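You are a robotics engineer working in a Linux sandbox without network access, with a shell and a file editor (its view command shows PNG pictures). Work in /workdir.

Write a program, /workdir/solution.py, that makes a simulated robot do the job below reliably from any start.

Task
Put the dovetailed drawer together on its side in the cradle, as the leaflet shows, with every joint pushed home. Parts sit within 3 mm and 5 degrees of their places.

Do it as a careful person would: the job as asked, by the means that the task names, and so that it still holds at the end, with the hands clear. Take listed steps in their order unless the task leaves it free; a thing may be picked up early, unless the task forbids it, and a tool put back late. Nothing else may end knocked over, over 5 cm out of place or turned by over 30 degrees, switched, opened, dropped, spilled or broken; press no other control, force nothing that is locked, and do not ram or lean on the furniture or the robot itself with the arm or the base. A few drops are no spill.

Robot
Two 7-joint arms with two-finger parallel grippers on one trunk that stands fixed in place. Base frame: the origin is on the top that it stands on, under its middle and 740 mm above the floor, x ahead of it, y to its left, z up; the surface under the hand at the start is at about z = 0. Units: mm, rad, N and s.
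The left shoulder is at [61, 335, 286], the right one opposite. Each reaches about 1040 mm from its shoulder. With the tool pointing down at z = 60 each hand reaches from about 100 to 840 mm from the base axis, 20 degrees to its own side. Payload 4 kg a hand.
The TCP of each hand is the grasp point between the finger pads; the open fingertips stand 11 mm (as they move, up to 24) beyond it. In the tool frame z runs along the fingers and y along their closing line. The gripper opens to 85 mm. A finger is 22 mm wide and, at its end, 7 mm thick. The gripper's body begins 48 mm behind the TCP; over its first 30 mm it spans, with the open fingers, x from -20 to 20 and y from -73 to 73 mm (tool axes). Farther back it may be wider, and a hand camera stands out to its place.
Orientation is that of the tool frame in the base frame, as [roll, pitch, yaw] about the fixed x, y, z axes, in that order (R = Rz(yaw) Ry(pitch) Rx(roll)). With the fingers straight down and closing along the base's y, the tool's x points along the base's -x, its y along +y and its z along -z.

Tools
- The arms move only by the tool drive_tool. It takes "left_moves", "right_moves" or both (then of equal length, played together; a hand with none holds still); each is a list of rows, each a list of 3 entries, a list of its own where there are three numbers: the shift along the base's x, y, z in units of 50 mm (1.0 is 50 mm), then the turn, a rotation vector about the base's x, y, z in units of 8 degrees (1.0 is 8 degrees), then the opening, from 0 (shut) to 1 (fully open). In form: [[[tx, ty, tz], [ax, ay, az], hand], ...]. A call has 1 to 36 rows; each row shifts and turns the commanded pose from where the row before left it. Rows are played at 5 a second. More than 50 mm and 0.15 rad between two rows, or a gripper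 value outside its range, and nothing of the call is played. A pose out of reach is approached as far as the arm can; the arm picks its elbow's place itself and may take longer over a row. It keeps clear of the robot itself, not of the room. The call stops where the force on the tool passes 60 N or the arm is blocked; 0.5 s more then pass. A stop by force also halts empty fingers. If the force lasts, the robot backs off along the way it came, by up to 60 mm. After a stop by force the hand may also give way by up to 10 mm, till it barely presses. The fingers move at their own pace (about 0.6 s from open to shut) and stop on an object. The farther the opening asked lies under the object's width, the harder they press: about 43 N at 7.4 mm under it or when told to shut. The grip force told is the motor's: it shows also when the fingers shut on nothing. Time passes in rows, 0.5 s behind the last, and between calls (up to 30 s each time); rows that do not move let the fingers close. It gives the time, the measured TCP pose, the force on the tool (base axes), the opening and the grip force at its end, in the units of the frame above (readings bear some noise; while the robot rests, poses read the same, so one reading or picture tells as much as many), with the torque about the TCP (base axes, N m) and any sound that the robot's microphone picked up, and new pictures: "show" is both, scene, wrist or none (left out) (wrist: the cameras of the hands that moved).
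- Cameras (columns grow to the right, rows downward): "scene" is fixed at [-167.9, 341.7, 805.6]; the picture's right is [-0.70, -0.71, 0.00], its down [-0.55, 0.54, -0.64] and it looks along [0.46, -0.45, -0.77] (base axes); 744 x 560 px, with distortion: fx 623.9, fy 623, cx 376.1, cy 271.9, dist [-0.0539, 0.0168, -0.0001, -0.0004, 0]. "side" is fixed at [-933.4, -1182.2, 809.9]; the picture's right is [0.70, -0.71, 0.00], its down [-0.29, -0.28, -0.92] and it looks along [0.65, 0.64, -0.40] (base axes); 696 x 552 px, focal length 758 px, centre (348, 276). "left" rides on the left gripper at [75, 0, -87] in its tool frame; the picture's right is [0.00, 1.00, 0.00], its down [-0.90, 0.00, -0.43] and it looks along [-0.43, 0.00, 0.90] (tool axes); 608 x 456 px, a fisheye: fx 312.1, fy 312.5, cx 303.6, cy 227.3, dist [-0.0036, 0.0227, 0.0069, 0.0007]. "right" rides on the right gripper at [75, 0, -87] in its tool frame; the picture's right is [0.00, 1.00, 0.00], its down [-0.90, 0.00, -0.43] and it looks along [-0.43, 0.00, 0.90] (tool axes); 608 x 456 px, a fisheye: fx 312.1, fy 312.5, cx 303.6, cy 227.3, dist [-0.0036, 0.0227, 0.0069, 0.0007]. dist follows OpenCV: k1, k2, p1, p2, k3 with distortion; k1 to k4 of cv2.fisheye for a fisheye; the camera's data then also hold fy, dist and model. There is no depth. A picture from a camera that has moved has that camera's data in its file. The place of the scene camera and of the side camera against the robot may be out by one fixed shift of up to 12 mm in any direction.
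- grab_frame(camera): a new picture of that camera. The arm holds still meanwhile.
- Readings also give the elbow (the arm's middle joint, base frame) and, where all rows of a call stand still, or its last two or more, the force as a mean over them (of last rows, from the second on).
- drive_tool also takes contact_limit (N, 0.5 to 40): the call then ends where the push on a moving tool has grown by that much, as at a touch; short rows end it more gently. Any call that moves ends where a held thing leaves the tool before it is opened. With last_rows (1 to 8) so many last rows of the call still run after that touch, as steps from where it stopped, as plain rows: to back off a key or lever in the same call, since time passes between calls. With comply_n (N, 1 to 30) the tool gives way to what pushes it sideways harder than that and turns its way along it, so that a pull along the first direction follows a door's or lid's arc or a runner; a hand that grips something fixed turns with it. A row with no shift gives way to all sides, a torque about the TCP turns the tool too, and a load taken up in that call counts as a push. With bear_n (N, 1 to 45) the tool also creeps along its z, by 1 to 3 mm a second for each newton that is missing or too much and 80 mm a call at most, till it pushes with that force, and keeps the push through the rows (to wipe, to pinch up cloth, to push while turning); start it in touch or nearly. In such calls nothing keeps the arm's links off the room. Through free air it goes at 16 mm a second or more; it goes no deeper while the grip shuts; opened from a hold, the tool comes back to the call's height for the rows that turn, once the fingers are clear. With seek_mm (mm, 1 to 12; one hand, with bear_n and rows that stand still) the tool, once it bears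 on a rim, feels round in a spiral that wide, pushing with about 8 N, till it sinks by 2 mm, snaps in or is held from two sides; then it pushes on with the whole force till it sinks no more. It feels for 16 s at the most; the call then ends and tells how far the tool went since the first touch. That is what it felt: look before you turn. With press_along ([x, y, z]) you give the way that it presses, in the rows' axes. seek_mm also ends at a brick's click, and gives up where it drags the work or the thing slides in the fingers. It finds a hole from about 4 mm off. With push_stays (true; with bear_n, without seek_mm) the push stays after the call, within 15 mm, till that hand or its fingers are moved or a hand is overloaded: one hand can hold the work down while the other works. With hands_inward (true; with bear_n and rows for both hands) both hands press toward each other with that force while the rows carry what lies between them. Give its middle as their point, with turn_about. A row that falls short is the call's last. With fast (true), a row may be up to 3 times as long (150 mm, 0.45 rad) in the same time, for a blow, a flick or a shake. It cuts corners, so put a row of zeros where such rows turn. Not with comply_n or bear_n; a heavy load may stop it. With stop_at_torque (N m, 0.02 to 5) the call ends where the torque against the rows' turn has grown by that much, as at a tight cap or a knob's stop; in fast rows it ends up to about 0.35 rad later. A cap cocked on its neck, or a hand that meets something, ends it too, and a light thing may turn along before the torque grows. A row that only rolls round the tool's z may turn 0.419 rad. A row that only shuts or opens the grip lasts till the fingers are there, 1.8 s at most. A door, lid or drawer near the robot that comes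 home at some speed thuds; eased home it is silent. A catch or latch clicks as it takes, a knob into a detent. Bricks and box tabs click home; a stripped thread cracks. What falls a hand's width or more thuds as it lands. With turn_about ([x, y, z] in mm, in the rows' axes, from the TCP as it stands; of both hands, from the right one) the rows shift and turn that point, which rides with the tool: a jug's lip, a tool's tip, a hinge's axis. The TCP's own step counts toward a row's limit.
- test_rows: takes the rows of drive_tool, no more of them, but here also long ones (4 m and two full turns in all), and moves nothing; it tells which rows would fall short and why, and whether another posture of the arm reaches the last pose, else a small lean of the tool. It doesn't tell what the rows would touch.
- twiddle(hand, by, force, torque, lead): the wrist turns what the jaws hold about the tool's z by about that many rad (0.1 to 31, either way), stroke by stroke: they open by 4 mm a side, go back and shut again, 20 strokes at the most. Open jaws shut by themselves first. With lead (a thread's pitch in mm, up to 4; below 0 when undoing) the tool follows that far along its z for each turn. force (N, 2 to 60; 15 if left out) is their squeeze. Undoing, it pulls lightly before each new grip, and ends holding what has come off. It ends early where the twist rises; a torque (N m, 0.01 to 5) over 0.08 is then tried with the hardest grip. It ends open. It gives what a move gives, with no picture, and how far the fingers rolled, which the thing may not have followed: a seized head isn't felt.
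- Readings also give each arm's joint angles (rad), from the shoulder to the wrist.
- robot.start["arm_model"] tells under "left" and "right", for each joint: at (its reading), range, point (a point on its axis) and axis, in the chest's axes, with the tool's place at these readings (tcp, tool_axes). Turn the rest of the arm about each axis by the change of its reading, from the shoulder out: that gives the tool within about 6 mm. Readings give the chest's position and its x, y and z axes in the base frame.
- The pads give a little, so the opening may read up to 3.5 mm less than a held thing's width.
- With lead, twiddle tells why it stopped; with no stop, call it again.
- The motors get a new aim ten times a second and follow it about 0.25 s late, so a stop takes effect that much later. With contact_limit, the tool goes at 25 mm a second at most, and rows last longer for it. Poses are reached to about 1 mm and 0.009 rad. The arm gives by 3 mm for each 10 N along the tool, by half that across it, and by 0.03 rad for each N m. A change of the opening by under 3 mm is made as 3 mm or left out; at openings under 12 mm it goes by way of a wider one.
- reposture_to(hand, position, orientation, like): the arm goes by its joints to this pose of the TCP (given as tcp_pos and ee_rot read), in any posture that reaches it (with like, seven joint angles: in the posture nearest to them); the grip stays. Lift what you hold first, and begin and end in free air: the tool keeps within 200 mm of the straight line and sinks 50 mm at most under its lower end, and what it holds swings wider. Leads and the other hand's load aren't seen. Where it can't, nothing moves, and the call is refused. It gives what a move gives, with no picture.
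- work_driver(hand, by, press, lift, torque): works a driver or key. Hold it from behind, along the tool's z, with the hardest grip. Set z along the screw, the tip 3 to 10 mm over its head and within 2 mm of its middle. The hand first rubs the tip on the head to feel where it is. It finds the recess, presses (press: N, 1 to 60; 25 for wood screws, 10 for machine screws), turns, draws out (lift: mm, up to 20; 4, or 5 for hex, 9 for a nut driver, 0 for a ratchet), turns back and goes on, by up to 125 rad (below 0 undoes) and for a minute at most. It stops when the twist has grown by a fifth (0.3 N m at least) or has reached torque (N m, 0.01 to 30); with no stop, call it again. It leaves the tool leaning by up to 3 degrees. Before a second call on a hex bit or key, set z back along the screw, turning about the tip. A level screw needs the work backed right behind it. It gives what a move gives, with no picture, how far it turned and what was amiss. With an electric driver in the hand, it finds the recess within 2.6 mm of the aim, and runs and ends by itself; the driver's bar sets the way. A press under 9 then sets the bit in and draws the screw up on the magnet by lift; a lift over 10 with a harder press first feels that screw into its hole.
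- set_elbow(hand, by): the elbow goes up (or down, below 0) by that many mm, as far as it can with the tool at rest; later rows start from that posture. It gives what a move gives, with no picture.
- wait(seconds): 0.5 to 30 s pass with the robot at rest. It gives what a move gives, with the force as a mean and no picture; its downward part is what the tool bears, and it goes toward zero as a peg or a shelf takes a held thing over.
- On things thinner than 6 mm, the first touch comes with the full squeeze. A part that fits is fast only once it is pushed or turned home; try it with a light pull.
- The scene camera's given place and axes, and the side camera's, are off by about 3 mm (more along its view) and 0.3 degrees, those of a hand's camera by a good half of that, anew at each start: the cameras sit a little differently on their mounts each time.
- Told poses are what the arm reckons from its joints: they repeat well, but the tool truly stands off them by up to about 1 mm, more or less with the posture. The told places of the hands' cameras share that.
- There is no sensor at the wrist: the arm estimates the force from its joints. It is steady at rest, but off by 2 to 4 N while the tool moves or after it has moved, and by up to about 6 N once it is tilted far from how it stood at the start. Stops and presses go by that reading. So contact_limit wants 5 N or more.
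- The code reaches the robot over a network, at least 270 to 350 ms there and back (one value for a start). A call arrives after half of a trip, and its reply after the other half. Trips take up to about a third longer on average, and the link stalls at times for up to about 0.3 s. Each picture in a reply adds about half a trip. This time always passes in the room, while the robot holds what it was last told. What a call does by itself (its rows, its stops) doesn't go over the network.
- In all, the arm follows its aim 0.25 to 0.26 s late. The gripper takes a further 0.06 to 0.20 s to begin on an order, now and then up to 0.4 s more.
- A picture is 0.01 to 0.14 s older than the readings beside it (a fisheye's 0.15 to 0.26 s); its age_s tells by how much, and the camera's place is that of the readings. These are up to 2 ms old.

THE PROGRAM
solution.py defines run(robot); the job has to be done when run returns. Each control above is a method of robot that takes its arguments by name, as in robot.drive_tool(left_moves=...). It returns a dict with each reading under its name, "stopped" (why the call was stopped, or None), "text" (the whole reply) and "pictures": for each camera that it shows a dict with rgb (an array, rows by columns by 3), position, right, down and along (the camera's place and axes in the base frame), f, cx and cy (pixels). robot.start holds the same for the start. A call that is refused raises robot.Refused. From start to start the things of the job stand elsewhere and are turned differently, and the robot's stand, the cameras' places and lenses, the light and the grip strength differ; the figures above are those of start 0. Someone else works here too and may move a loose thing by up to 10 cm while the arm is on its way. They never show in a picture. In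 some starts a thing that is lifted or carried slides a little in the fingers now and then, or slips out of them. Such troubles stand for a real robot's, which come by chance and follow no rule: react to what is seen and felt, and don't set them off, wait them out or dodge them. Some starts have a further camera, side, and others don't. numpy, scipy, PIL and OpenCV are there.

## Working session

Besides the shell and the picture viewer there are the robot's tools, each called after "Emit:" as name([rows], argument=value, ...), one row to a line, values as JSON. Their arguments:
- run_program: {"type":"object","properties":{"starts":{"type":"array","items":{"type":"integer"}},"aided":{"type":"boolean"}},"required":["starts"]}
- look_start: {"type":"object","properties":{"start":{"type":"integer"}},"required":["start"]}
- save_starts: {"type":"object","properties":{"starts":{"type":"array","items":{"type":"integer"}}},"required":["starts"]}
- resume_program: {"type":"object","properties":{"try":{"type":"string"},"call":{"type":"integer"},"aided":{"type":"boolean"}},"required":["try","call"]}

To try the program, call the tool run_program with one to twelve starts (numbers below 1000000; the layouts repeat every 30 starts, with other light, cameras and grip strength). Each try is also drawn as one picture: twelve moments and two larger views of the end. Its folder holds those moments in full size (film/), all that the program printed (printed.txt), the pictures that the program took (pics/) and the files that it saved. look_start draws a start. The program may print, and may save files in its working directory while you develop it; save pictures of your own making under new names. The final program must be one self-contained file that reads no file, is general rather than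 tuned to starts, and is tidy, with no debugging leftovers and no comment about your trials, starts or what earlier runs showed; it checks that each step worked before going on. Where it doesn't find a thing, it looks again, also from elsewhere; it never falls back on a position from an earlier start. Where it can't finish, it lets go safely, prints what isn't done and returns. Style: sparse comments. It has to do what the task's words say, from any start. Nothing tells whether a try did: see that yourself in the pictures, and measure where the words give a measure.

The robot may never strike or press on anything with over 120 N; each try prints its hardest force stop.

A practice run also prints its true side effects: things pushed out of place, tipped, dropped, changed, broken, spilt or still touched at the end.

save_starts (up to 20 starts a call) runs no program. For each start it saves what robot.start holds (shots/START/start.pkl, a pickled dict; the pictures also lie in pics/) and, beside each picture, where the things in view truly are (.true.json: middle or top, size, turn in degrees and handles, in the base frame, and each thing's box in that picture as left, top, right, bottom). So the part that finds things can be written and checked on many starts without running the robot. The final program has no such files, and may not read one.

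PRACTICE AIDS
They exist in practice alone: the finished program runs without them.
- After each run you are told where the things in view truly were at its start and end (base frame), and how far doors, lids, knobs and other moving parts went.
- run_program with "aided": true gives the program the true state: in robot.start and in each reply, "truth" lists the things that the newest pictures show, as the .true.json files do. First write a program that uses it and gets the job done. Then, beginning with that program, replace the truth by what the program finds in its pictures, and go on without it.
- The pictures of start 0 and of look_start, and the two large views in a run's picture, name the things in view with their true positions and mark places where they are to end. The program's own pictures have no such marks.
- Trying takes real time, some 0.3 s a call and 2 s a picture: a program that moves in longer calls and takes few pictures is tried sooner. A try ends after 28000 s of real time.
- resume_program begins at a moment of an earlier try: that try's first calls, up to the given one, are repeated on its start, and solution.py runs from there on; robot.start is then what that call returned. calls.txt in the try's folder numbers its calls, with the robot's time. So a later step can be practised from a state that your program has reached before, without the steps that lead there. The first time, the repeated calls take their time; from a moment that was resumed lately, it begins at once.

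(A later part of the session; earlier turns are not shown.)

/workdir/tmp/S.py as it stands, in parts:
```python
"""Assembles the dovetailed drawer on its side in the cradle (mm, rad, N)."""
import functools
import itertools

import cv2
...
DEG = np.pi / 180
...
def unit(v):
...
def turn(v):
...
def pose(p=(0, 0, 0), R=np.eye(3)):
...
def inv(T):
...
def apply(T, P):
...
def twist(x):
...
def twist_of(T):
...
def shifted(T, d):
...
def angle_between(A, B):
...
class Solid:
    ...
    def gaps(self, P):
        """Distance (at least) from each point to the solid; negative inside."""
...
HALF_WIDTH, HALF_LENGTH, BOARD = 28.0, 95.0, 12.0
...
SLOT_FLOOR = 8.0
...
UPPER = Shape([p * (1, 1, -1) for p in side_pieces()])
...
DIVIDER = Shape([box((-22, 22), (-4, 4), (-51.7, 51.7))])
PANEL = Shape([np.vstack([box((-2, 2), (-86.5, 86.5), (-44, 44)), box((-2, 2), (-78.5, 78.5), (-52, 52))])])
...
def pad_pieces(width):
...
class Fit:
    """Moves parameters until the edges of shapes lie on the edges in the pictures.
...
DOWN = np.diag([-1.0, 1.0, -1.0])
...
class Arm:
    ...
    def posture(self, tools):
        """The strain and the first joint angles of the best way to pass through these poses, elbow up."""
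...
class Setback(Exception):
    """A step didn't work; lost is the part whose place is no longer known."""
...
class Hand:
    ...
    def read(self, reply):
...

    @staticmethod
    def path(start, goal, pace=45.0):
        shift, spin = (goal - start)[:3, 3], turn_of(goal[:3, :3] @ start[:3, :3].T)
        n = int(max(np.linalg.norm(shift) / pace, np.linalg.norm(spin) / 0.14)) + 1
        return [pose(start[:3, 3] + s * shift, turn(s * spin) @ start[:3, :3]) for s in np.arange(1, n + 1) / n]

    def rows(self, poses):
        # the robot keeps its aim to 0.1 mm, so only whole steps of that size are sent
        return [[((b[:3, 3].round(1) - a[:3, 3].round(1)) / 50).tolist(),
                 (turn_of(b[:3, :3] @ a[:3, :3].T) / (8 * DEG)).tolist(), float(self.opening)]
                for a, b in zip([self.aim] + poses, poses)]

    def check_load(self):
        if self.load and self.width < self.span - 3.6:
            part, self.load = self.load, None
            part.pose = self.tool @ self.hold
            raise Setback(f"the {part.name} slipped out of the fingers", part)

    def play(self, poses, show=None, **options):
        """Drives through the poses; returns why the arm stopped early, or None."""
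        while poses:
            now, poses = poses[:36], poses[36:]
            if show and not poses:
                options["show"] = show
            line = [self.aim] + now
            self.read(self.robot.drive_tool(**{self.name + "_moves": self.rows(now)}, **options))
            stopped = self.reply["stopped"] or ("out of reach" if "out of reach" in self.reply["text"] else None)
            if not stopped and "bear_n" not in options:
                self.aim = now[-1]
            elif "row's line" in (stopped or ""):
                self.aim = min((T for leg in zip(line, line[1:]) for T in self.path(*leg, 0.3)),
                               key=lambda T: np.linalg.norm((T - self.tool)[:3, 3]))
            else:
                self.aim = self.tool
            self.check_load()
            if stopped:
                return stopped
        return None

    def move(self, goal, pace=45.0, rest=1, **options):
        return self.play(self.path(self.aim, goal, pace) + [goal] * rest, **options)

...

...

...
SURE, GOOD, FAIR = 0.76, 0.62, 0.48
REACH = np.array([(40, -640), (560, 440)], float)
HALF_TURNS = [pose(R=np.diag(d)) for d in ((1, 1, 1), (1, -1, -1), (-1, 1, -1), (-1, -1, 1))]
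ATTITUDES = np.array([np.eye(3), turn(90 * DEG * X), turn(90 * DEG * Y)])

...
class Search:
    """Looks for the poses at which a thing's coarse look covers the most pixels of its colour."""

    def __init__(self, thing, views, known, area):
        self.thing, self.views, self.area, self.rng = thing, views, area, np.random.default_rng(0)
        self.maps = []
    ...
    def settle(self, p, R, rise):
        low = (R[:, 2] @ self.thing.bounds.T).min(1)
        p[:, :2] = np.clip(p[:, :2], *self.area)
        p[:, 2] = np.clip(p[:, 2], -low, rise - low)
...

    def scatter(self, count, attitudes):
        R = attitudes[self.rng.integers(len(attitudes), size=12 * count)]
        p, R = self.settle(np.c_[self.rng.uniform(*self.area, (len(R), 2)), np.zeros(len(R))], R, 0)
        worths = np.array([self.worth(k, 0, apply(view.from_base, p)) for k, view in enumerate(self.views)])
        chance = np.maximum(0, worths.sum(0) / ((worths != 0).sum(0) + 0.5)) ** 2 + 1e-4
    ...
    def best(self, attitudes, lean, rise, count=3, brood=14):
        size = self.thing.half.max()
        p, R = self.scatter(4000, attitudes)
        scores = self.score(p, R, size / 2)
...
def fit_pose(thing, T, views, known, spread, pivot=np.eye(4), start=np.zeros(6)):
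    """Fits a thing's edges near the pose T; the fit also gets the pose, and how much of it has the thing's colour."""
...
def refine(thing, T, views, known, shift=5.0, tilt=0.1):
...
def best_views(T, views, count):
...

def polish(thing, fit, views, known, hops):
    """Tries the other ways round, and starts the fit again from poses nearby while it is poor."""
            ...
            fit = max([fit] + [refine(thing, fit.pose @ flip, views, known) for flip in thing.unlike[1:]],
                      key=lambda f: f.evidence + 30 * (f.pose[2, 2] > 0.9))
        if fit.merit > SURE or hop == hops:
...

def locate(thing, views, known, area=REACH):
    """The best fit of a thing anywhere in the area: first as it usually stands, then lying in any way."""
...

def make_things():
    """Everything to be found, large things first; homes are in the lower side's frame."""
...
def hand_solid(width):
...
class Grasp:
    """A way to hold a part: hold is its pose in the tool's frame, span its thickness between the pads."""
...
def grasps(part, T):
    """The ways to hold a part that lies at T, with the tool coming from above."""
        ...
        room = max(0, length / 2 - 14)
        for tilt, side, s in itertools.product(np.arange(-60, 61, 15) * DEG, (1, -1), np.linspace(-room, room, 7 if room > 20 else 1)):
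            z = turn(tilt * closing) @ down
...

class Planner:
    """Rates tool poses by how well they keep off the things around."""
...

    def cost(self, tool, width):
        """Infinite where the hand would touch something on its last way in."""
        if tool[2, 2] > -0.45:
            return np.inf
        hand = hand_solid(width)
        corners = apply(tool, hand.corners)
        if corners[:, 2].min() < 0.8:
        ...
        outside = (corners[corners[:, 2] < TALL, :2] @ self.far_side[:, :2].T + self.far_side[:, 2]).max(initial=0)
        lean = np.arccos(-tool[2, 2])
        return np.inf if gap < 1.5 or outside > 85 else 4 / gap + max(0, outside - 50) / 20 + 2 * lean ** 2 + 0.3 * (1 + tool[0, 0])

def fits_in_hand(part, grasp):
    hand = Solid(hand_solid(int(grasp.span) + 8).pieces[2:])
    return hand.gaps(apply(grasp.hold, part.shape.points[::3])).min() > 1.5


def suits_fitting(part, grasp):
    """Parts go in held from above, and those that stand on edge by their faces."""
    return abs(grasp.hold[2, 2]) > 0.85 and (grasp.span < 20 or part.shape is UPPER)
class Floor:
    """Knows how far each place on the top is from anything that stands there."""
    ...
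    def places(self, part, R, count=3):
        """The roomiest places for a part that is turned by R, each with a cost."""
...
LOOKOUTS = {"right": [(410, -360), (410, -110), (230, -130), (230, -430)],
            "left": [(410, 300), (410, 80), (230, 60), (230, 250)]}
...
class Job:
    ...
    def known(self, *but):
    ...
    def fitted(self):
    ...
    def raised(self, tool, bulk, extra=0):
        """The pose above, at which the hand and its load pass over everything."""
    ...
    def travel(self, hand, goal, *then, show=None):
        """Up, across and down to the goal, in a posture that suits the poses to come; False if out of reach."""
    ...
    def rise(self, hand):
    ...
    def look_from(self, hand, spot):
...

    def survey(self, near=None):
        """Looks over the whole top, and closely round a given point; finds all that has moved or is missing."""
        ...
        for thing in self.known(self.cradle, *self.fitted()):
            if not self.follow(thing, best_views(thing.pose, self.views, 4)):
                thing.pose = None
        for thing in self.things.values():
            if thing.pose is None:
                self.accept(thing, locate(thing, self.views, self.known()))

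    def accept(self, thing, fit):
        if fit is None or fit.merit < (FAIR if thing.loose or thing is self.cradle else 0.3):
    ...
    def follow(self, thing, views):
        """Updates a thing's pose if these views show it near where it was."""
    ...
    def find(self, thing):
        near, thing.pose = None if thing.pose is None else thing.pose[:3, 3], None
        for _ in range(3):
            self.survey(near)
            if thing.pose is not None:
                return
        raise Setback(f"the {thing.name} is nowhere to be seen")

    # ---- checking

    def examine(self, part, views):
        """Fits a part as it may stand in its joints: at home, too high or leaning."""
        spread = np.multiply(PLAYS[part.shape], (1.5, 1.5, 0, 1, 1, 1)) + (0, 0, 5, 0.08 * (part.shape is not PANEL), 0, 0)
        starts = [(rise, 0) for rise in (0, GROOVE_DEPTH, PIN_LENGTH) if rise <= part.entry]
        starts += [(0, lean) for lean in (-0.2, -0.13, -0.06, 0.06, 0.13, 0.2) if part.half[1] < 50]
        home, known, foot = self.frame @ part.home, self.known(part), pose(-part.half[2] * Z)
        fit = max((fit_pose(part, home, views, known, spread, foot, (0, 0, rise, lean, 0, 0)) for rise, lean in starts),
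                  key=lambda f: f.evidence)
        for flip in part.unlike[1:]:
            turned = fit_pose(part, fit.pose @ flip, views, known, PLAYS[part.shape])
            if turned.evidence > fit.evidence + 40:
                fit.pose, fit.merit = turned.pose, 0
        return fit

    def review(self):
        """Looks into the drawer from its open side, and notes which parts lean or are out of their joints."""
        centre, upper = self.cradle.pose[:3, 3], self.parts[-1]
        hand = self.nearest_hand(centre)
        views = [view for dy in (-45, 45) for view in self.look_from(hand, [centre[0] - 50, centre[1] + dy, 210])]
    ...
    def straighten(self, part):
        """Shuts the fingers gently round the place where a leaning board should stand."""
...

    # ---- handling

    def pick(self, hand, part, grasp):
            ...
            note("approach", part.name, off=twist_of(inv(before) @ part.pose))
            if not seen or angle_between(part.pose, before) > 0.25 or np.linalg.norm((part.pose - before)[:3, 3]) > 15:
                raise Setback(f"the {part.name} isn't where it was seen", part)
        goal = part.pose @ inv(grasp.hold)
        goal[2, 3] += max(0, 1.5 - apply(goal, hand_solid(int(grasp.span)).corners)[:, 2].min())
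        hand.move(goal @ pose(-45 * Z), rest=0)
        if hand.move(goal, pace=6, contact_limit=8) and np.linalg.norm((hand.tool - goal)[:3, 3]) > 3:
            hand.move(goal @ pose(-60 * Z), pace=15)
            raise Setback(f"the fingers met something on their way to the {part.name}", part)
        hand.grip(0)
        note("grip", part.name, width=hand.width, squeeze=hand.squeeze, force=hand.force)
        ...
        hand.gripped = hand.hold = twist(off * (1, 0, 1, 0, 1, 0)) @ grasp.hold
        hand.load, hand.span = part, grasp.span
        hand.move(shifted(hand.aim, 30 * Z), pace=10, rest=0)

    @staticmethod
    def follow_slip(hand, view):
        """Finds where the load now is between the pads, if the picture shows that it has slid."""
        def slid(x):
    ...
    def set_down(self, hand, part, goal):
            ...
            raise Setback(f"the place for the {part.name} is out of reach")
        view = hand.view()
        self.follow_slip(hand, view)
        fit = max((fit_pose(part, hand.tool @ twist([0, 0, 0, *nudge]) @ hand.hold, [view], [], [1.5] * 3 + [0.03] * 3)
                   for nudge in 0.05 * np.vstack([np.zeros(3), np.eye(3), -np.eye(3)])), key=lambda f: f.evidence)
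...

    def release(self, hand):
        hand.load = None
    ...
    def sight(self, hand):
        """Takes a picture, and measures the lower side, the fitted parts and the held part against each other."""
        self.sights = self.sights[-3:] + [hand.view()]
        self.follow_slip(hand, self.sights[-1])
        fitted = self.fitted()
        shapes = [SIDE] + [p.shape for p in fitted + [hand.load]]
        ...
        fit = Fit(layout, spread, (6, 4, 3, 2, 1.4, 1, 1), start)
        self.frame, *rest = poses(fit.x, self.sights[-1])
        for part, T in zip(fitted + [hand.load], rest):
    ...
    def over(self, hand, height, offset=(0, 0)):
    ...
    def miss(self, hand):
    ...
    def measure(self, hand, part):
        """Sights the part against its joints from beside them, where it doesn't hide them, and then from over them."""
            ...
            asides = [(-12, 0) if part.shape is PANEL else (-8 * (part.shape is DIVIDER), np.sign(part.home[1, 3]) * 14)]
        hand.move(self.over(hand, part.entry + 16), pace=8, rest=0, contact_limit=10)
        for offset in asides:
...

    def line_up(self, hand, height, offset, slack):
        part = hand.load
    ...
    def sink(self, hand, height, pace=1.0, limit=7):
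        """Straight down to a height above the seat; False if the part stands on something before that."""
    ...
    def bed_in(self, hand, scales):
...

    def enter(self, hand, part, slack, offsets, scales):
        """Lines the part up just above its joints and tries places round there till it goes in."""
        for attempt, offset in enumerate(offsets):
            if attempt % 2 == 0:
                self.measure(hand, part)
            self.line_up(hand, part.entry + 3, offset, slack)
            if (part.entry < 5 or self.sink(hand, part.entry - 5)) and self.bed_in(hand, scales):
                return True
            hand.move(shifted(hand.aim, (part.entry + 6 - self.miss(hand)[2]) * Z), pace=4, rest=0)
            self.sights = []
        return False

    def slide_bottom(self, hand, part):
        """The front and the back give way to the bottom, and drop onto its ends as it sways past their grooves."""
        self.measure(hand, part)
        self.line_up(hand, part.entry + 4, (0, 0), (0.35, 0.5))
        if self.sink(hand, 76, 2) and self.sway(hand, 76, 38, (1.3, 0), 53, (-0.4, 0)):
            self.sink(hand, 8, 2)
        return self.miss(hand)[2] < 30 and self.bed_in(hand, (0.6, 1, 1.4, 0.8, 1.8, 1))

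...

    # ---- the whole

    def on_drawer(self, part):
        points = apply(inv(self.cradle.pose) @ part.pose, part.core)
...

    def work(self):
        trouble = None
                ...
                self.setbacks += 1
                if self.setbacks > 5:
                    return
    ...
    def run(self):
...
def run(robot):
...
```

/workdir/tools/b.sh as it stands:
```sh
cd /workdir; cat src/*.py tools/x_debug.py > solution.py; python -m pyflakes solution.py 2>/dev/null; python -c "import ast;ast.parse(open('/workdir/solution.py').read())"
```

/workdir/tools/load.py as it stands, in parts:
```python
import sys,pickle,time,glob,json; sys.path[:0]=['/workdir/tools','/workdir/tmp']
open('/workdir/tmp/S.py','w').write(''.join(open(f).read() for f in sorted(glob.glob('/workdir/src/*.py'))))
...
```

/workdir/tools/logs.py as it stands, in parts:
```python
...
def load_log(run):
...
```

```bash
cd /workdir; cat > tmp/p1.py <<'E'
import re
def sub(path, old, new):
    s=open(path).read(); assert s.count(old)==1,(path,old[:60],s.count(old)); open(path,'w').write(s.replace(old,new))
def between(path,a,b,new):
    s=open(path).read(); i=s.index(a); j=s.index(b,i); open(path,'w').write(s[:i]+new+s[j:])
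E
cat > tmp/p2.py <<'E'
from p1 import *
A,B,C,D,E,F,G=['src/%s.py'%n for n in 'a_geom b_parts c_fit d_hand e_find f_plan g_job'.split()]
sub(A,'import functools\n','import functools\nimport heapq\n')

# ---- finding
sub(E,'''    def scatter(self, count, attitudes):
        R = attitudes[self.rng.integers(len(attitudes), size=12 * count)]
        p, R = self.settle(np.c_[self.rng.uniform(*self.area, (len(R), 2)), np.zeros(len(R))], R, 0)
''','''    def scatter(self, count, attitudes, rise):
        R = attitudes[self.rng.integers(len(attitudes), size=12 * count)]
        p, R = self.settle(np.c_[self.rng.uniform(*self.area, (len(R), 2)), np.zeros(len(R))], R, 0)
        p[:, 2] += np.maximum(0, self.rng.uniform(-rise, rise, len(p))) * (rise > 40)
''')
sub(E,'self.scatter(4000, attitudes)','self.scatter(4000, attitudes, rise)')
sub(E,'''def polish(thing, fit, views, known, hops):''','''def likeliness(thing, T):
    """Evidence that a pose gets for being upright, and for resting on the top by itself."""
    corners = apply(T, thing.shape.corners)
    feet = corners[corners[:, 2] < 4, :2] - T[:2, 3]
    around = feet @ turn(np.pi / 8 * Z)[:2, :2] @ COMPASS
    return 30 * (T[2, 2] > 0.9) + 60 * (around.max(0, initial=-9).min() > -2)


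def polish(thing, fit, views, known, hops):''')
sub(E,"feet @ turn(np.pi / 8 * Z)[:2, :2] @ COMPASS","feet @ [np.cos(COMPASS), np.sin(COMPASS)]")
sub(E,"ATTITUDES = np.array(","COMPASS = np.arange(24) * 15 * DEG\nATTITUDES = np.array(")
sub(E,"key=lambda f: f.evidence + 30 * (f.pose[2, 2] > 0.9))","key=lambda f: f.evidence + likeliness(thing, f.pose))")
between(E,'def locate(','def make_things','''def locate(thing, views, known, guess=None):
    """The best fit of a thing: under the pose that it fell from, else as it usually stands, else lying in any way."""
    search, best = Search(thing, views, known), None
    stances = [(ATTITUDES[:1], 0, 10), (ATTITUDES, 0, 10), (ATTITUDES, 1, 32), (ATTITUDES, 1, 70), (ATTITUDES, 1, 150)]
    rounds = (search.best(*stance) for stance in (stances if thing.loose else [(ATTITUDES[:1], 0, 0)] * 3))
    if guess is not None:
        rounds = itertools.chain([[shifted(guess, -drop * Z) for drop in range(0, 40, 5)]], rounds)
    for poses in rounds:
        fits = [refine(thing, T, best_views(T, views, 4), known) for T in poses]
        for fit in sorted(fits, key=lambda f: -f.merit)[:2]:
            if fit.merit > 0.15:
                fit = polish(thing, fit, best_views(fit.pose, views, 4), known, 8)
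                best = fit if best is None or fit.merit > best.merit else best
                if best.merit > GOOD:
                    return best
    return best


''')
sub(E,'''    def __init__(self, thing, views, known, area):
        self.thing, self.views, self.area, self.rng = thing, views, area, np.random.default_rng(0)''','''    def __init__(self, thing, views, known):
        self.thing, self.views, self.rng = thing, views, np.random.default_rng(0)''')
sub(E,'np.clip(p[:, :2], *self.area)','np.clip(p[:, :2], *REACH)')
sub(E,'self.rng.uniform(*self.area, (len(R), 2))','self.rng.uniform(*REACH, (len(R), 2))')

# ---- grasps
between(F,'''        for tilt, side, s in itertools.product(np.arange(-60''','class Planner','''        bites = [depth - 2] if skew else [min(33, depth - 1.5)]
        if part.shape is UPPER and depth < 20:
            bites += [depth + 4, depth + 10]
        offsets = np.linspace(-room, room, 7) if room > 20 else [0]
        for tilt, side, offset, bite in itertools.product(np.arange(-60, 61, 15) * DEG, (1, -1), offsets, bites):
            z = turn(tilt * closing) @ down
            axes = np.array([np.cross(side * closing, z), side * closing, z]).T
            if z[2] < -0.45 and not (skew and abs(tilt) > 0.3):
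                tip = (pad @ axes.T @ down).max()
                tool = pose(T[:3, 3] + across * closing + offset * along + (top + bite - tip) * down, axes)
                yield Grasp(inv(tool) @ T, span, skew + 3 * (span > 20) + max(0, 22 - bite) * (0.1 + 0.15 * abs(tilt)))


''')
sub(F,'lean = np.arccos(-tool[2, 2])','lean = np.arccos(min(1, -tool[2, 2]))')
between(F,'def fits_in_hand','def suits_fitting','''def fits_in_hand(part, grasp):
    P = apply(grasp.hold, np.vstack([part.shape.points[::3], part.shape.corners]))
    return hand_solid(int(grasp.span) + 8).gaps(P).min() > 1.5 and \\
        hand_solid(grasp.opening).gaps(np.vstack([P, P + 12 * Z, P + 24 * Z])).min() > 1.5


''')

# ---- job
between(G,'    def survey(','    def accept(','''    def survey(self, lost=None):
        """Looks over the whole top, and closely round where a thing was lost; finds all that has moved or is missing."""
        dx, dy = self.rng.uniform((-40, -40), (10, 40)) if self.views else (0, 0)
        self.views = [view for hand in self.hands for x, y in LOOKOUTS[hand.name]
                      for view in self.look_from(hand, [x + dx, y + dy, 330])]
        if lost is not None:
            hand = min(self.hands, key=lambda h: np.linalg.norm(h.arm.shoulder - lost[:3, 3]))
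            self.views += [view for x, y in lost[:2, 3] + [(-20, -70), (-20, 70), (60, 0)]
                           for view in self.look_from(hand, [np.clip(x + dx, 160, 430), y + dy, 250])]
        for thing in self.known(self.cradle, *self.fitted()):
            if not self.follow(thing, best_views(thing.pose, self.views, 4)):
                thing.pose = None

''')
sub(G,'''            if not self.follow(thing, best_views(thing.pose, self.views, 4)):
                thing.pose = None

''','''            if not self.follow(thing, best_views(thing.pose, self.views, 4)):
                thing.pose = None
        for thing in self.things.values():
            if thing.pose is None:
                self.accept(thing, locate(thing, self.views, self.known(), last if thing is lost else None))

''')
sub(G,'def survey(self, lost=None):','def survey(self, lost=None, last=None):')
sub(G,'''        if lost is not None:
            hand = min(self.hands, key=lambda h: np.linalg.norm(h.arm.shoulder - lost[:3, 3]))
            self.views += [view for x, y in lost[:2, 3] +''','''        if last is not None:
            hand = min(self.hands, key=lambda h: np.linalg.norm(h.arm.shoulder - last[:3, 3]))
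            self.views += [view for x, y in last[:2, 3] +''')
sub(G,'''        near, thing.pose = None if thing.pose is None else thing.pose[:3, 3], None
        for _ in range(3):
            self.survey(near)
''','''        last, thing.pose = thing.pose, None
        for _ in range(3):
            self.survey(thing, last)
''')

between(G,'''    @staticmethod
    def takes(''','    # ---- handling','''    @staticmethod
    def takes(part, start, planner):
        """The grasps that are free with the part at this pose, with their costs."""
        found = [(g.cost + planner.cost(start @ inv(g.hold), g.opening), g) for g in grasps(part, start)]
        return [(cost, g) for cost, g in found if cost < np.inf and fits_in_hand(part, g)]

    def strain(self, hand, part, grasp, start, goal):
        start, end = (T @ inv(grasp.hold) for T in (start, goal))
        bulk = self.bulk(part, grasp.hold)
        cost = hand.arm.posture([self.raised(end, bulk, 45), end])[0]
        if hand.load or cost == np.inf:
            return cost
        return cost + np.linalg.norm(hand.arm.shoulder - start[:3, 3]) / 500 + \\
            hand.arm.posture([start @ pose(-100 * Z), start, self.raised(start, bulk, 45)])[0]

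    def ways(self, part, start, takes, goals, planner, hands):
        """Yields a hand, a grasp and a goal for each goal that can be reached, cheapest first."""
        queue, served = [], set()
        for (i, (taking, grasp)), (j, (placing, goal)) in itertools.product(enumerate(takes), enumerate(goals)):
            tool = goal @ inv(grasp.hold)
            lever = np.linalg.norm(np.cross(tool[:3, 3] - goal[:3, 3], Z))
            heapq.heappush(queue, (taking + placing + 1.5 * planner.cost(tool, int(grasp.span) + 10) + lever / 25, i, j, -1))
        while queue and queue[0][0] < np.inf:
            cost, i, j, k = heapq.heappop(queue)
            grasp, goal = takes[i][1], goals[j][1]
            if j not in served and k < 0:
                for k, hand in enumerate(hands):
                    heapq.heappush(queue, (cost - 1 + self.strain(hand, part, grasp, start, goal), i, j, k))
            elif j not in served:
                served.add(j)
                yield hands[k], grasp, goal

    def resting_places(self, part):
        """Lists of places to leave a part at: turned as it goes in, tipped over, and lying as it does now."""
        if part.shape is PANEL:
            block = self.things["panel block"]
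            slots = [] if block.pose is None else [pose([*block.pose[:2, 3], SLOT_FLOOR + 52], block.pose[:3, :3])]
            return [[(0, slot @ flip) for slot in slots for flip in part.alike]]
        floor = Floor(self.views, self.known(part))
        upright = [flip[:3, :3] for flip in part.alike if flip[0, 0] > 0]
        tipped = [turn(90 * DEG * axis) for axis in ((X, -X) if part.shape is UPPER else (X, Y, -Y))]
        lying = [part.pose[:3, :3]] * bool(rests(part, part.pose))
        return [[place for R in attitudes for yaw in COMPASS[::2] for place in floor.places(part, turn(yaw * Z) @ R)]
                for attitudes in (upright, tipped, lying)]

    def way_home(self, part, start, takes, planner):
        homes = [(0, self.cradle.pose @ part.home @ flip) for flip in part.alike]
        return next(self.ways(part, start, [t for t in takes if suits_fitting(part, t[1])], homes, planner, self.hands), None)

    def way_on(self, part, start, takes, planner, stages, hands):
        """A move to a resting place from which the part can go home, if need be by way of earlier stages."""
        for stage, goals in enumerate(stages):
            for way in itertools.islice(self.ways(part, start, takes, goals, planner, hands), 8):
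                then = part, way[2], self.takes(part, way[2], planner), planner
                if self.way_home(*then) or self.way_on(*then, stages[:stage], self.hands):
                    return way
        return None

    def carry(self, part, fit=True):
        """Fits a part if it can be held the right way for that, or else sets it down elsewhere for a better hold."""
        planner = Planner(part, self.known(part))
        state = part, part.pose, self.takes(part, part.pose, planner), planner
        direct = fit and self.way_home(*state)
        way = direct or self.way_on(*state, self.resting_places(part), self.hands)
        if not way:
            raise Setback(f"there is no way to take hold of the {part.name}", part)
        hand, grasp, goal = way
        note("plan", part.name, hand=hand.name, span=grasp.span, direct=bool(direct), start=twist_of(part.pose @ inv(grasp.hold) @ pose(R=DOWN)), end=twist_of(goal @ inv(grasp.hold) @ pose(R=DOWN)))
        self.pick(hand, part, grasp)
        if direct:
            self.insert(hand, part, goal)
        else:
            self.set_down(hand, part, goal)

    def put_away(self, hand):
        part = hand.load
        part.pose = hand.tool @ hand.hold
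        state = part, part.pose, [(0, Grasp(hand.hold, hand.span, 0))], Planner(part, self.known(part))
        way = self.way_on(*state, self.resting_places(part), [hand])
        if not way:
            raise Setback(f"there is no place to put the {part.name}")
        self.set_down(hand, part, way[2])

''')
between(E,'def likeliness(','def polish(','''def rests(thing, T):
    """Whether a thing stays at this pose on the bare top."""
    corners = apply(T, thing.shape.corners)
    feet = corners[corners[:, 2] < 4, :2] - T[:2, 3]
    return (feet @ [np.cos(COMPASS), np.sin(COMPASS)]).max(0, initial=-9).min() > -2


''')
sub(E,"f.evidence + likeliness(thing, f.pose))","f.evidence + 30 * (f.pose[2, 2] > 0.9) + 60 * rests(thing, f.pose))")

sub(G,'''            if not seen or angle_between(part.pose, before) > 0.25 or np.linalg.norm((part.pose - before)[:3, 3]) > 15:
                raise Setback(f"the {part.name} isn't where it was seen", part)
''','''            if not seen:
                raise Setback(f"the {part.name} isn't where it was seen", part)
            if angle_between(part.pose, before) > 0.25 or np.linalg.norm((part.pose - before)[:3, 3]) > 15:
                raise Setback(f"the {part.name} lies otherwise than was thought")
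''')
sub(G,'''> 3:
            hand.move(goal @ pose(-60 * Z), pace=15)
''','''> 3:
            note("met", part.name, off=twist_of(inv(goal) @ hand.tool), f=hand.force, text=hand.reply["stopped"])
            hand.move(goal @ pose(-60 * Z), pace=15)
''')
sub(G,'''        hand.load, hand.span = part, grasp.span
        hand.move(shifted(hand.aim, 30 * Z), pace=10, rest=0)
''','''        hand.load, hand.span = part, grasp.span

    @staticmethod
    def lift(hand):
        hand.move(shifted(hand.aim, 30 * Z), pace=10, rest=0)
''')
between(G,'''    @staticmethod
    def follow_slip''','    def release(','''    @staticmethod
    def follow_slip(hand, view):
        """Finds whether the load has slid or tipped between the pads, and notes where it is now."""
        down = unit(-hand.tool[2, :3] * (1, 0, 1))

        def slide(x):
            return pose(x[0] * down + x[1] * np.cross(Y, down), turn(x[2] * Y))

        def layout(x):
            return [(view, hand.load.shape, inv(hand.mount) @ slide(x) @ hand.hold, [view.hand])]

        fit = firm = Fit(layout, (0.8, 0.7, 0.006), (3, 2, 1.4, 1))
        for spread, tips in (((8, 1, 0.015), [0]), ((8, 4, 0.1), [-0.25, -0.1, 0.1, 0.25])):
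            tries = [Fit(layout, spread, start=(drop, 0, tip)) for drop in (0, 4, 8) for tip in tips]
            best = max((f for f in tries if f.x[0] > -2), key=lambda f: f.evidence, default=fit)
            fit = best if best.evidence > fit.evidence + 5 + 0.06 * firm.count else fit
        slid = fit is not firm or np.hypot(*fit.x[:2]) > 1.5
        note("slip", hand.load.name, firm=firm, x=firm.x * (1, 1, 1e3), best=fit, bx=fit.x * (1, 1, 1e3), moved=slid)
        if slid:
            view.gripped = hand.gripped = hand.hold = slide(fit.x) @ hand.hold
        return slid

    def set_down(self, hand, part, goal):
        def above(height, dx=0):
            return shifted(goal @ pose(dx * X), height * Z) @ inv(hand.hold)

        self.lift(hand)
        if not self.travel(hand, above(45), above(0), show="wrist"):
            raise Setback(f"the place for the {part.name} is out of reach")
        view = hand.view()
        self.follow_slip(hand, view)
        if np.abs(hand.hold[1, :3]).max() < 0.97:
            rolled = [fit_pose(part, hand.tool @ hand.hold, [view], [], (1, 1, 1, 0.004, 0.004, 0.1), start=(0, 0, 0, 0, 0, roll))
                      for roll in (-0.15, 0, 0.15)]
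            hand.hold = inv(hand.tool) @ max(rolled, key=lambda f: f.evidence).pose
        for dx in (0, 1.5, -1.5, 3, -3, 0) if part.shape is PANEL else (0,):
            hand.move(above(28, dx), pace=10)
            hand.move(above(-8, dx), pace=2, contact_limit=6)
            note("down", part.name, off=twist_of(inv(goal) @ hand.tool @ hand.hold), f=hand.force)
            if (hand.tool @ hand.hold)[2, 3] < goal[2, 3] + 12:
                break
        part.pose = goal
        self.release(hand)

''')
sub(G,'''        self.sights = self.sights[-3:] + [hand.view()]
        self.follow_slip(hand, self.sights[-1])
''','''        view = hand.view()
        self.sights = ([] if self.follow_slip(hand, view) else self.sights[-3:]) + [view]
''')
sub(G,'self.frame, *rest = poses(fit.x, self.sights[-1])','self.frame, *rest = poses(fit.x, view)')
between(G,'''        hand.move(self.over(hand, part.entry + 16), pace=8, rest=0, contact_limit=10)''','    def line_up(','''        for _ in range(3):
            hand.move(self.over(hand, part.entry + 16), pace=8, rest=0, contact_limit=10)
            if part.shape is DIVIDER:
                self.touch_off(hand, asides[0])
            for offset in asides:
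                hand.move(self.over(hand, part.entry + 16, offset), pace=25, rest=2, show="wrist")
                self.sight(hand)
            hand.move(self.over(hand, part.entry + 16), pace=25, rest=0)
            hand.move(self.over(hand, part.entry + 7, (-1, 0)), pace=8, rest=2, show="wrist", contact_limit=10)
            self.sight(hand)
            if len(self.sights) > len(asides):
                return

    def touch_off(self, hand, offset):
        """Feels how far a divider has slid, which its edge hardly shows, by standing it on the lower side."""
        entry = hand.load.entry
        hand.move(self.over(hand, entry + 16, offset), pace=15, rest=0)
        touched = hand.move(self.over(hand, entry - 4, offset), pace=2, contact_limit=7)
        slid = self.miss(hand)[2] - entry
        note("touch", hand.load.name, slid=slid, f=hand.force, stop=bool(touched))
        if touched and abs(slid) > 1.5:
            hand.gripped = hand.hold = inv(hand.tool) @ shifted(hand.tool @ hand.hold, -slid * Z)
            self.sights = []

''')
between(G,'    def enter(','    def slide_bottom(','''    def enter(self, hand, part, slack, offsets, scales):
        """Lines the part up just above its joints and tries places round there till it goes in."""
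        slid = False
        for attempt, offset in enumerate(offsets):
            if attempt % 2 == 0 or slid:
                self.measure(hand, part)
            self.line_up(hand, part.entry + 3, offset, slack)
            if (part.entry < 5 or self.sink(hand, part.entry - 5)) and self.bed_in(hand, scales):
                return True
            slid = self.follow_slip(hand, hand.view())
            if slid and self.miss(hand)[2] < part.entry - 3 and self.bed_in(hand, scales):
                return True
            hand.move(shifted(hand.aim, (part.entry + 6 - self.miss(hand)[2]) * Z), pace=4, rest=0)
            self.sights = []
        return False

''')
between(G,'''        return self.miss(hand)[2] < 30 and self.bed_in''','    # ---- the whole','''        # a slide doesn't show on the bottom's edge, so the review has the last word
        return self.miss(hand)[2] < 30 and (self.bed_in(hand, (0.6, 1, 1.4, 0.8, 1.8, 1)) or self.miss(hand)[2] < 12)

    def bring_in(self, hand, part):
        self.lift(hand)
        self.frame, self.sights = self.cradle.pose, []
        for other in self.fitted():
            other.pose = self.frame @ other.home
        aside = (-45, 0) if part.half[1] > 50 else (-14 * (part.shape is DIVIDER), -np.sign(part.home[1, 3]) * 18)
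        if not self.travel(hand, self.over(hand, part.entry + 45, aside), self.over(hand, 0), show="wrist"):
            raise Setback("the cradle is out of reach")
        self.sight(hand)
        hand.move(self.over(hand, part.entry + 45, (-6, 0)), pace=15)
        steps = np.array([0, 0.4, -0.4, -0.8, 0, 0.8, 1.2, -1.2])[:, None]
        if part.shape is PANEL:
            return self.slide_bottom(hand, part)
        if part.shape is DIVIDER:
            return self.enter(hand, part, (0.5, 0.15), steps[:5] * (0, 1), (0.8, 1.4))
        if part.shape is UPPER:
            return self.enter(hand, part, (0.25, 0.35), steps[:6] * (1, 0), (0.7, 1, 1.4, 1))
        return self.enter(hand, part, (0.2, 0.35), steps * (1, 0), (1,))

    def insert(self, hand, part, goal):
        flip = min(part.alike, key=lambda f: angle_between(self.cradle.pose @ part.home @ f, goal))
        hand.gripped = hand.hold = hand.hold @ flip
        if not (self.nearly_home(part, 7, 0.05) and self.bed_in(hand, (0.7, 1.2)) or self.bring_in(hand, part)):
            raise Setback(f"the {part.name} doesn't go home")
        hand.move(shifted(hand.aim, -4 * Z), pace=2, rest=2)
        note("press", part.name, miss=self.miss(hand), force=hand.force)
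        hand.move(shifted(hand.aim, max(0, hand.tool[2, 3] - hand.aim[2, 3] - 1) * Z), pace=2)
        note("relax", part.name, miss=self.miss(hand), force=hand.force)
        part.pose, part.fitted = hand.tool @ hand.hold, True
        self.release(hand)

''')
between(G,'    def on_drawer(','    def work(','''    def nearly_home(self, part, rise, lean):
        home, foot = (self.cradle.pose if self.frame is None else self.frame) @ part.home, -part.half[2] * Z
        T = min((part.pose @ flip for flip in part.alike), key=lambda T: angle_between(T, home))
        return angle_between(T, home) < lean and (np.abs(apply(inv(home) @ T, foot) - foot) < (4, 4, rise)).all()

    def strays(self):
        """The parts that lie on the drawer or in it without being fitted, highest first."""
        def on_drawer(part):
            points = apply(inv(self.cradle.pose) @ part.pose, part.core)
            return (np.abs(points[:, :2]) < (HALF_WIDTH + 6, HALF_LENGTH + 6)).all(1).any()
        return sorted((p for p in self.known(*self.fitted()) if p.loose and on_drawer(p)), key=lambda p: -p.pose[2, 3])

    def advance(self, part):
        """One step toward getting this part home."""
        if self.cradle.pose is None:
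            self.find(self.cradle)
        strays = [p for p in self.strays() if p is not part]
        if strays:
            self.carry(strays[0], fit=False)
        elif part.fitted:
            self.straighten(part)
        else:
            if part.pose is None:
                self.find(part)
            self.carry(part)
        self.review()

    def recover(self, lost):
        for hand in self.hands:
            self.rise(hand)
            if hand.load:
                self.put_away(hand)
        if lost and not lost.fitted:
            self.find(lost)
            lost.fitted = self.nearly_home(lost, 3, 0.25)
        self.review()

''')
sub(G,'''        centre, upper = self.cradle.pose[:3, 3], self.parts[-1]
''','''        if not self.fitted() or self.strays():
            return
        centre, upper = self.cradle.pose[:3, 3], self.parts[-1]
''')
sub(G,'if self.setbacks > 5:','if self.setbacks > 8:')
E
cd tmp; cd ..; PYTHONPATH=tmp python tmp/p2.py; cat > tools/t23.py <<'E'
# t23.py RUN VIEW PART [twist]: offline plan from a logged state
from logs import *
class R:
    def __init__(s,n): s.start=pickle.load(open(f'shots/{n%30}/start.pkl','rb'))
def job_at(run,i):
    log=load_log(run); job=Job(R(int(run.split('start')[1]))); job.views=[v for t,v,k in log[2:10]]
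    for n,(p,f) in log[i][2]['things'].items(): job.things[n].pose,job.things[n].fitted=p,f
    return job,log
def chain(job,part):
    for step in range(4):
        t0=time.time(); planner=Planner(part,job.known(part)); state=part,part.pose,job.takes(part,part.pose,planner),planner
        direct=job.way_home(*state); way=direct or job.way_on(*state,job.resting_places(part),job.hands)
        if not way: print('  none; takes',len(state[2]),'%.1fs'%(time.time()-t0)); return False
        h,g,goal=way; a,b=part.pose@inv(g.hold),goal@inv(g.hold)
        print('  ',h.name,'span%d'%g.span,'cost%.1f'%g.cost,a[:3,3].round(),a[:3,2],'->',b[:3,3].round(),b[:3,2],'up',goal[2,:3].round(1),'%.1fs'%(time.time()-t0))
        if direct: return True
        part.pose=goal
if __name__=='__main__':
    job,log=job_at(sys.argv[1],int(sys.argv[2])); part=job.things[sys.argv[3]]
    if len(sys.argv)>4: part.pose=twist(np.array(eval(sys.argv[4]))*[1,1,1,1e-3,1e-3,1e-3])
    chain(job,part)
E
export OMP_NUM_THREADS=1 OPENBLAS_NUM_THREADS=1; python tools/t23.py 025_start103 18 front '[475.82,-75.54,20.38,-890,1330,-431]'; python tools/t23.py 025_start114 42 front '[216.82,157.05,22.08,-1190,-1032,24]';  python tools/t23.py 025_start114 18 front; for s in 92 94 95 97 101 104; do python tools/t23.py 025_start$s 10 'upper side'; done
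```

```text
   left span50 cost6.0 [476. -76.  20.] [-0.01 -0.   -1.  ] -> [166. -64.  23.] [-0.01 -0.01 -1.  ] up [-0.6 -0.8 -0. ] 1.5s
   right span12 cost0.0 [186. -21.  35.] [ 0.15 -0.82 -0.55] -> [195. 200. 105.] [ 0.87  0.   -0.5 ] up [0. 0. 1.] 0.3s
   right span12 cost0.0 [214. 200. 109.] [ 0.  0. -1.] -> [320.   8. 119.] [ 0. -0. -1.] up [ 0. -0.  1.] 0.0s
   right span50 cost6.0 [237. 135.  22.] [ 0. -0. -1.] -> [172.   2.  23.] [ 0. -0. -1.] up [ 0.6 -0.8 -0. ] 1.9s
   left span12 cost0.0 [171.  79.  35.] [-0.55 -0.63 -0.56] -> [206. -55. 105.] [-0.75 -0.43 -0.5 ] up [0. 0. 1.] 0.6s
   right span12 cost0.0 [190. -64. 109.] [ 0.  0. -1.] -> [321.  60. 120.] [ 0.  0. -1.] up [0. 0. 1.] 0.0s
   right span12 cost0.0 [200. 189.  47.] [ 0.01  0.   -1.  ] -> [175.  34.  46.] [-0.  0. -1.] up [1. 0. 0.] 1.8s
   right span12 cost0.0 [175.  34.  47.] [ 0.25 -0.43 -0.87] -> [185.  80.  90.] [-0.87 -0.   -0.5 ] up [0. 0. 1.] 0.6s
   left span12 cost0.0 [166.  80. 109.] [ 0.  0. -1.] -> [321.  60. 120.] [ 0.  0. -1.] up [0. 0. 1.] 0.0s
   left span55 cost3.8 [ 293. -376.   20.] [ 0.05 -0.22 -0.97] -> [320.  46. 135.] [ 0.    0.26 -0.97] up [ 0. -0.  1.] 0.3s
   right span56 cost3.6 [ 282. -467.   17.] [-0.   -0.01 -1.  ] -> [320. -81. 134.] [ 0. -0. -1.] up [ 0. -0.  1.] 0.2s
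   right span56 cost3.0 [ 304. -354.   21.] [-0.1  -0.13 -0.99] -> [219.  20. 129.] [-0.   -0.26 -0.97] up [-0.  0.  1.] 0.4s
   right span56 cost3.6 [ 369. -412.   17.] [-0. -0. -1.] -> [319.  21. 133.] [ 0. -0. -1.] up [ 0. -0.  1.] 0.3s
   right span56 cost3.0 [ 330. -330.   24.] [ 0.   -0.01 -1.  ] -> [270. -31. 128.] [ 0. -0. -1.] up [ 0. -0.  1.] 0.3s
   right span56 cost3.8 [ 212. -531.   17.] [-0.13  0.22 -0.97] -> [ 269. -131.  134.] [ 0.    0.26 -0.97] up [0. 0. 1.] 0.2s
```

```bash
cd /workdir; cat > tmp/p3.py <<'E'
from p1 import *
A,B,C,D,E,F,G=['src/%s.py'%n for n in 'a_geom b_parts c_fit d_hand e_find f_plan g_job'.split()]
sub(F,'''    def cost(self, tool, width):
        """Infinite where the hand would touch something on its last way in."""
        if tool[2, 2] > -0.45:
            return np.inf
        hand = hand_solid(width)
''','''    def cost(self, tool, *widths):
        """Infinite where the hand, at one of these openings, would touch something on its last way in."""
        if tool[2, 2] > -0.45 or widths[1:] and self.cost(tool, *widths[1:]) == np.inf:
            return np.inf
        hand = hand_solid(int(widths[0]))
''')
sub(G,"planner.cost(start @ inv(g.hold), g.opening)","planner.cost(start @ inv(g.hold), g.opening, g.span)")
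sub(G,"planner.cost(tool, int(grasp.span) + 10)","planner.cost(tool, grasp.span + 10, grasp.span)")
sub(G,'''        goal[2, 3] += max(0, 1.5 - apply(goal, hand_solid(int(grasp.span)).corners)[:, 2].min())
''','''        goal[2, 3] += max(0, 1.5 - apply(goal, hand_solid(int(grasp.span)).corners)[:, 2].min())
''')
E
PYTHONPATH=tmp python tmp/p3.py; export OMP_NUM_THREADS=1 OPENBLAS_NUM_THREADS=1; python tools/t23.py 025_start103 18 front '[475.82,-75.54,20.38,-890,1330,-431]'; for s in 92 94 95 97 101 104; do python tools/t23.py 025_start$s 10 'upper side'; done; bash tools/b.sh
```

```text
  none; takes 0 0.4s
   left span55 cost4.6 [ 289. -322.   27.] [ 0.05 -0.22 -0.97] -> [320.  -8. 140.] [ 0.    0.26 -0.97] up [ 0. -0.  1.] 0.3s
   right span56 cost4.2 [ 282. -467.   22.] [-0.   -0.01 -1.  ] -> [320. -81. 139.] [ 0. -0. -1.] up [ 0. -0.  1.] 0.2s
   right span56 cost3.8 [ 303. -355.   27.] [-0.1  -0.13 -0.99] -> [219.  20. 135.] [-0.   -0.26 -0.97] up [-0.  0.  1.] 0.4s
   right span56 cost4.2 [ 369. -412.   22.] [-0. -0. -1.] -> [319.  21. 138.] [ 0. -0. -1.] up [ 0. -0.  1.] 0.2s
   right span56 cost3.0 [ 330. -330.   24.] [ 0.   -0.01 -1.  ] -> [270. -31. 128.] [ 0. -0. -1.] up [ 0. -0.  1.] 0.5s
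   right span56 cost4.6 [ 212. -531.   23.] [-0.13  0.22 -0.97] -> [ 269. -131.  140.] [ 0.    0.26 -0.97] up [0. 0. 1.] 0.2s
```

```bash
cd /workdir; cat > tmp/p3.py <<'E'
from p1 import *
A,B,C,D,E,F,G=['src/%s.py'%n for n in 'a_geom b_parts c_fit d_hand e_find f_plan g_job'.split()]
sub(F,'''(top + bite - tip) * down, axes)
''','''(top + bite - tip) * down, axes)
                tool[2, 3] += np.clip(1.5 - apply(tool, np.vstack(pad_pieces(span)))[:, 2].min(), 0, 2.5)
''')
E
PYTHONPATH=tmp python tmp/p3.py; export OMP_NUM_THREADS=1 OPENBLAS_NUM_THREADS=1; python tools/t23.py 025_start103 18 front '[475.82,-75.54,20.38,-890,1330,-431]'; for s in 92 94 95 97 101 104; do python tools/t23.py 025_start$s 10 'upper side'; done; bash tools/b.sh
```

```text
   left span50 cost6.0 [476. -76.  22.] [-0.01 -0.   -1.  ] -> [166. -64.  25.] [-0.01 -0.01 -1.  ] up [-0.6 -0.8 -0. ] 2.4s
   right span12 cost0.0 [186. -21.  35.] [ 0.15 -0.82 -0.55] -> [195. 200. 105.] [ 0.87  0.   -0.5 ] up [0. 0. 1.] 0.4s
   right span12 cost0.0 [214. 200. 109.] [ 0.  0. -1.] -> [320.   8. 119.] [ 0. -0. -1.] up [ 0. -0.  1.] 0.1s
   left span55 cost3.8 [ 293. -376.   23.] [ 0.05 -0.22 -0.97] -> [320.  46. 137.] [ 0.    0.26 -0.97] up [ 0. -0.  1.] 0.3s
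   right span56 cost4.2 [ 282. -467.   22.] [-0.   -0.01 -1.  ] -> [320. -81. 139.] [ 0. -0. -1.] up [ 0. -0.  1.] 0.2s
   right span56 cost3.0 [ 304. -354.   22.] [-0.1  -0.13 -0.99] -> [219.  20. 130.] [-0.   -0.26 -0.97] up [-0.  0.  1.] 0.5s
   right span56 cost4.2 [ 369. -412.   22.] [-0. -0. -1.] -> [319.  21. 138.] [ 0. -0. -1.] up [ 0. -0.  1.] 0.2s
   right span56 cost3.0 [ 330. -330.   24.] [ 0.   -0.01 -1.  ] -> [270. -31. 128.] [ 0. -0. -1.] up [ 0. -0.  1.] 0.5s
   right span56 cost4.6 [ 212. -531.   23.] [-0.13  0.22 -0.97] -> [ 269. -131.  140.] [ 0.    0.26 -0.97] up [0. 0. 1.] 0.2s
```

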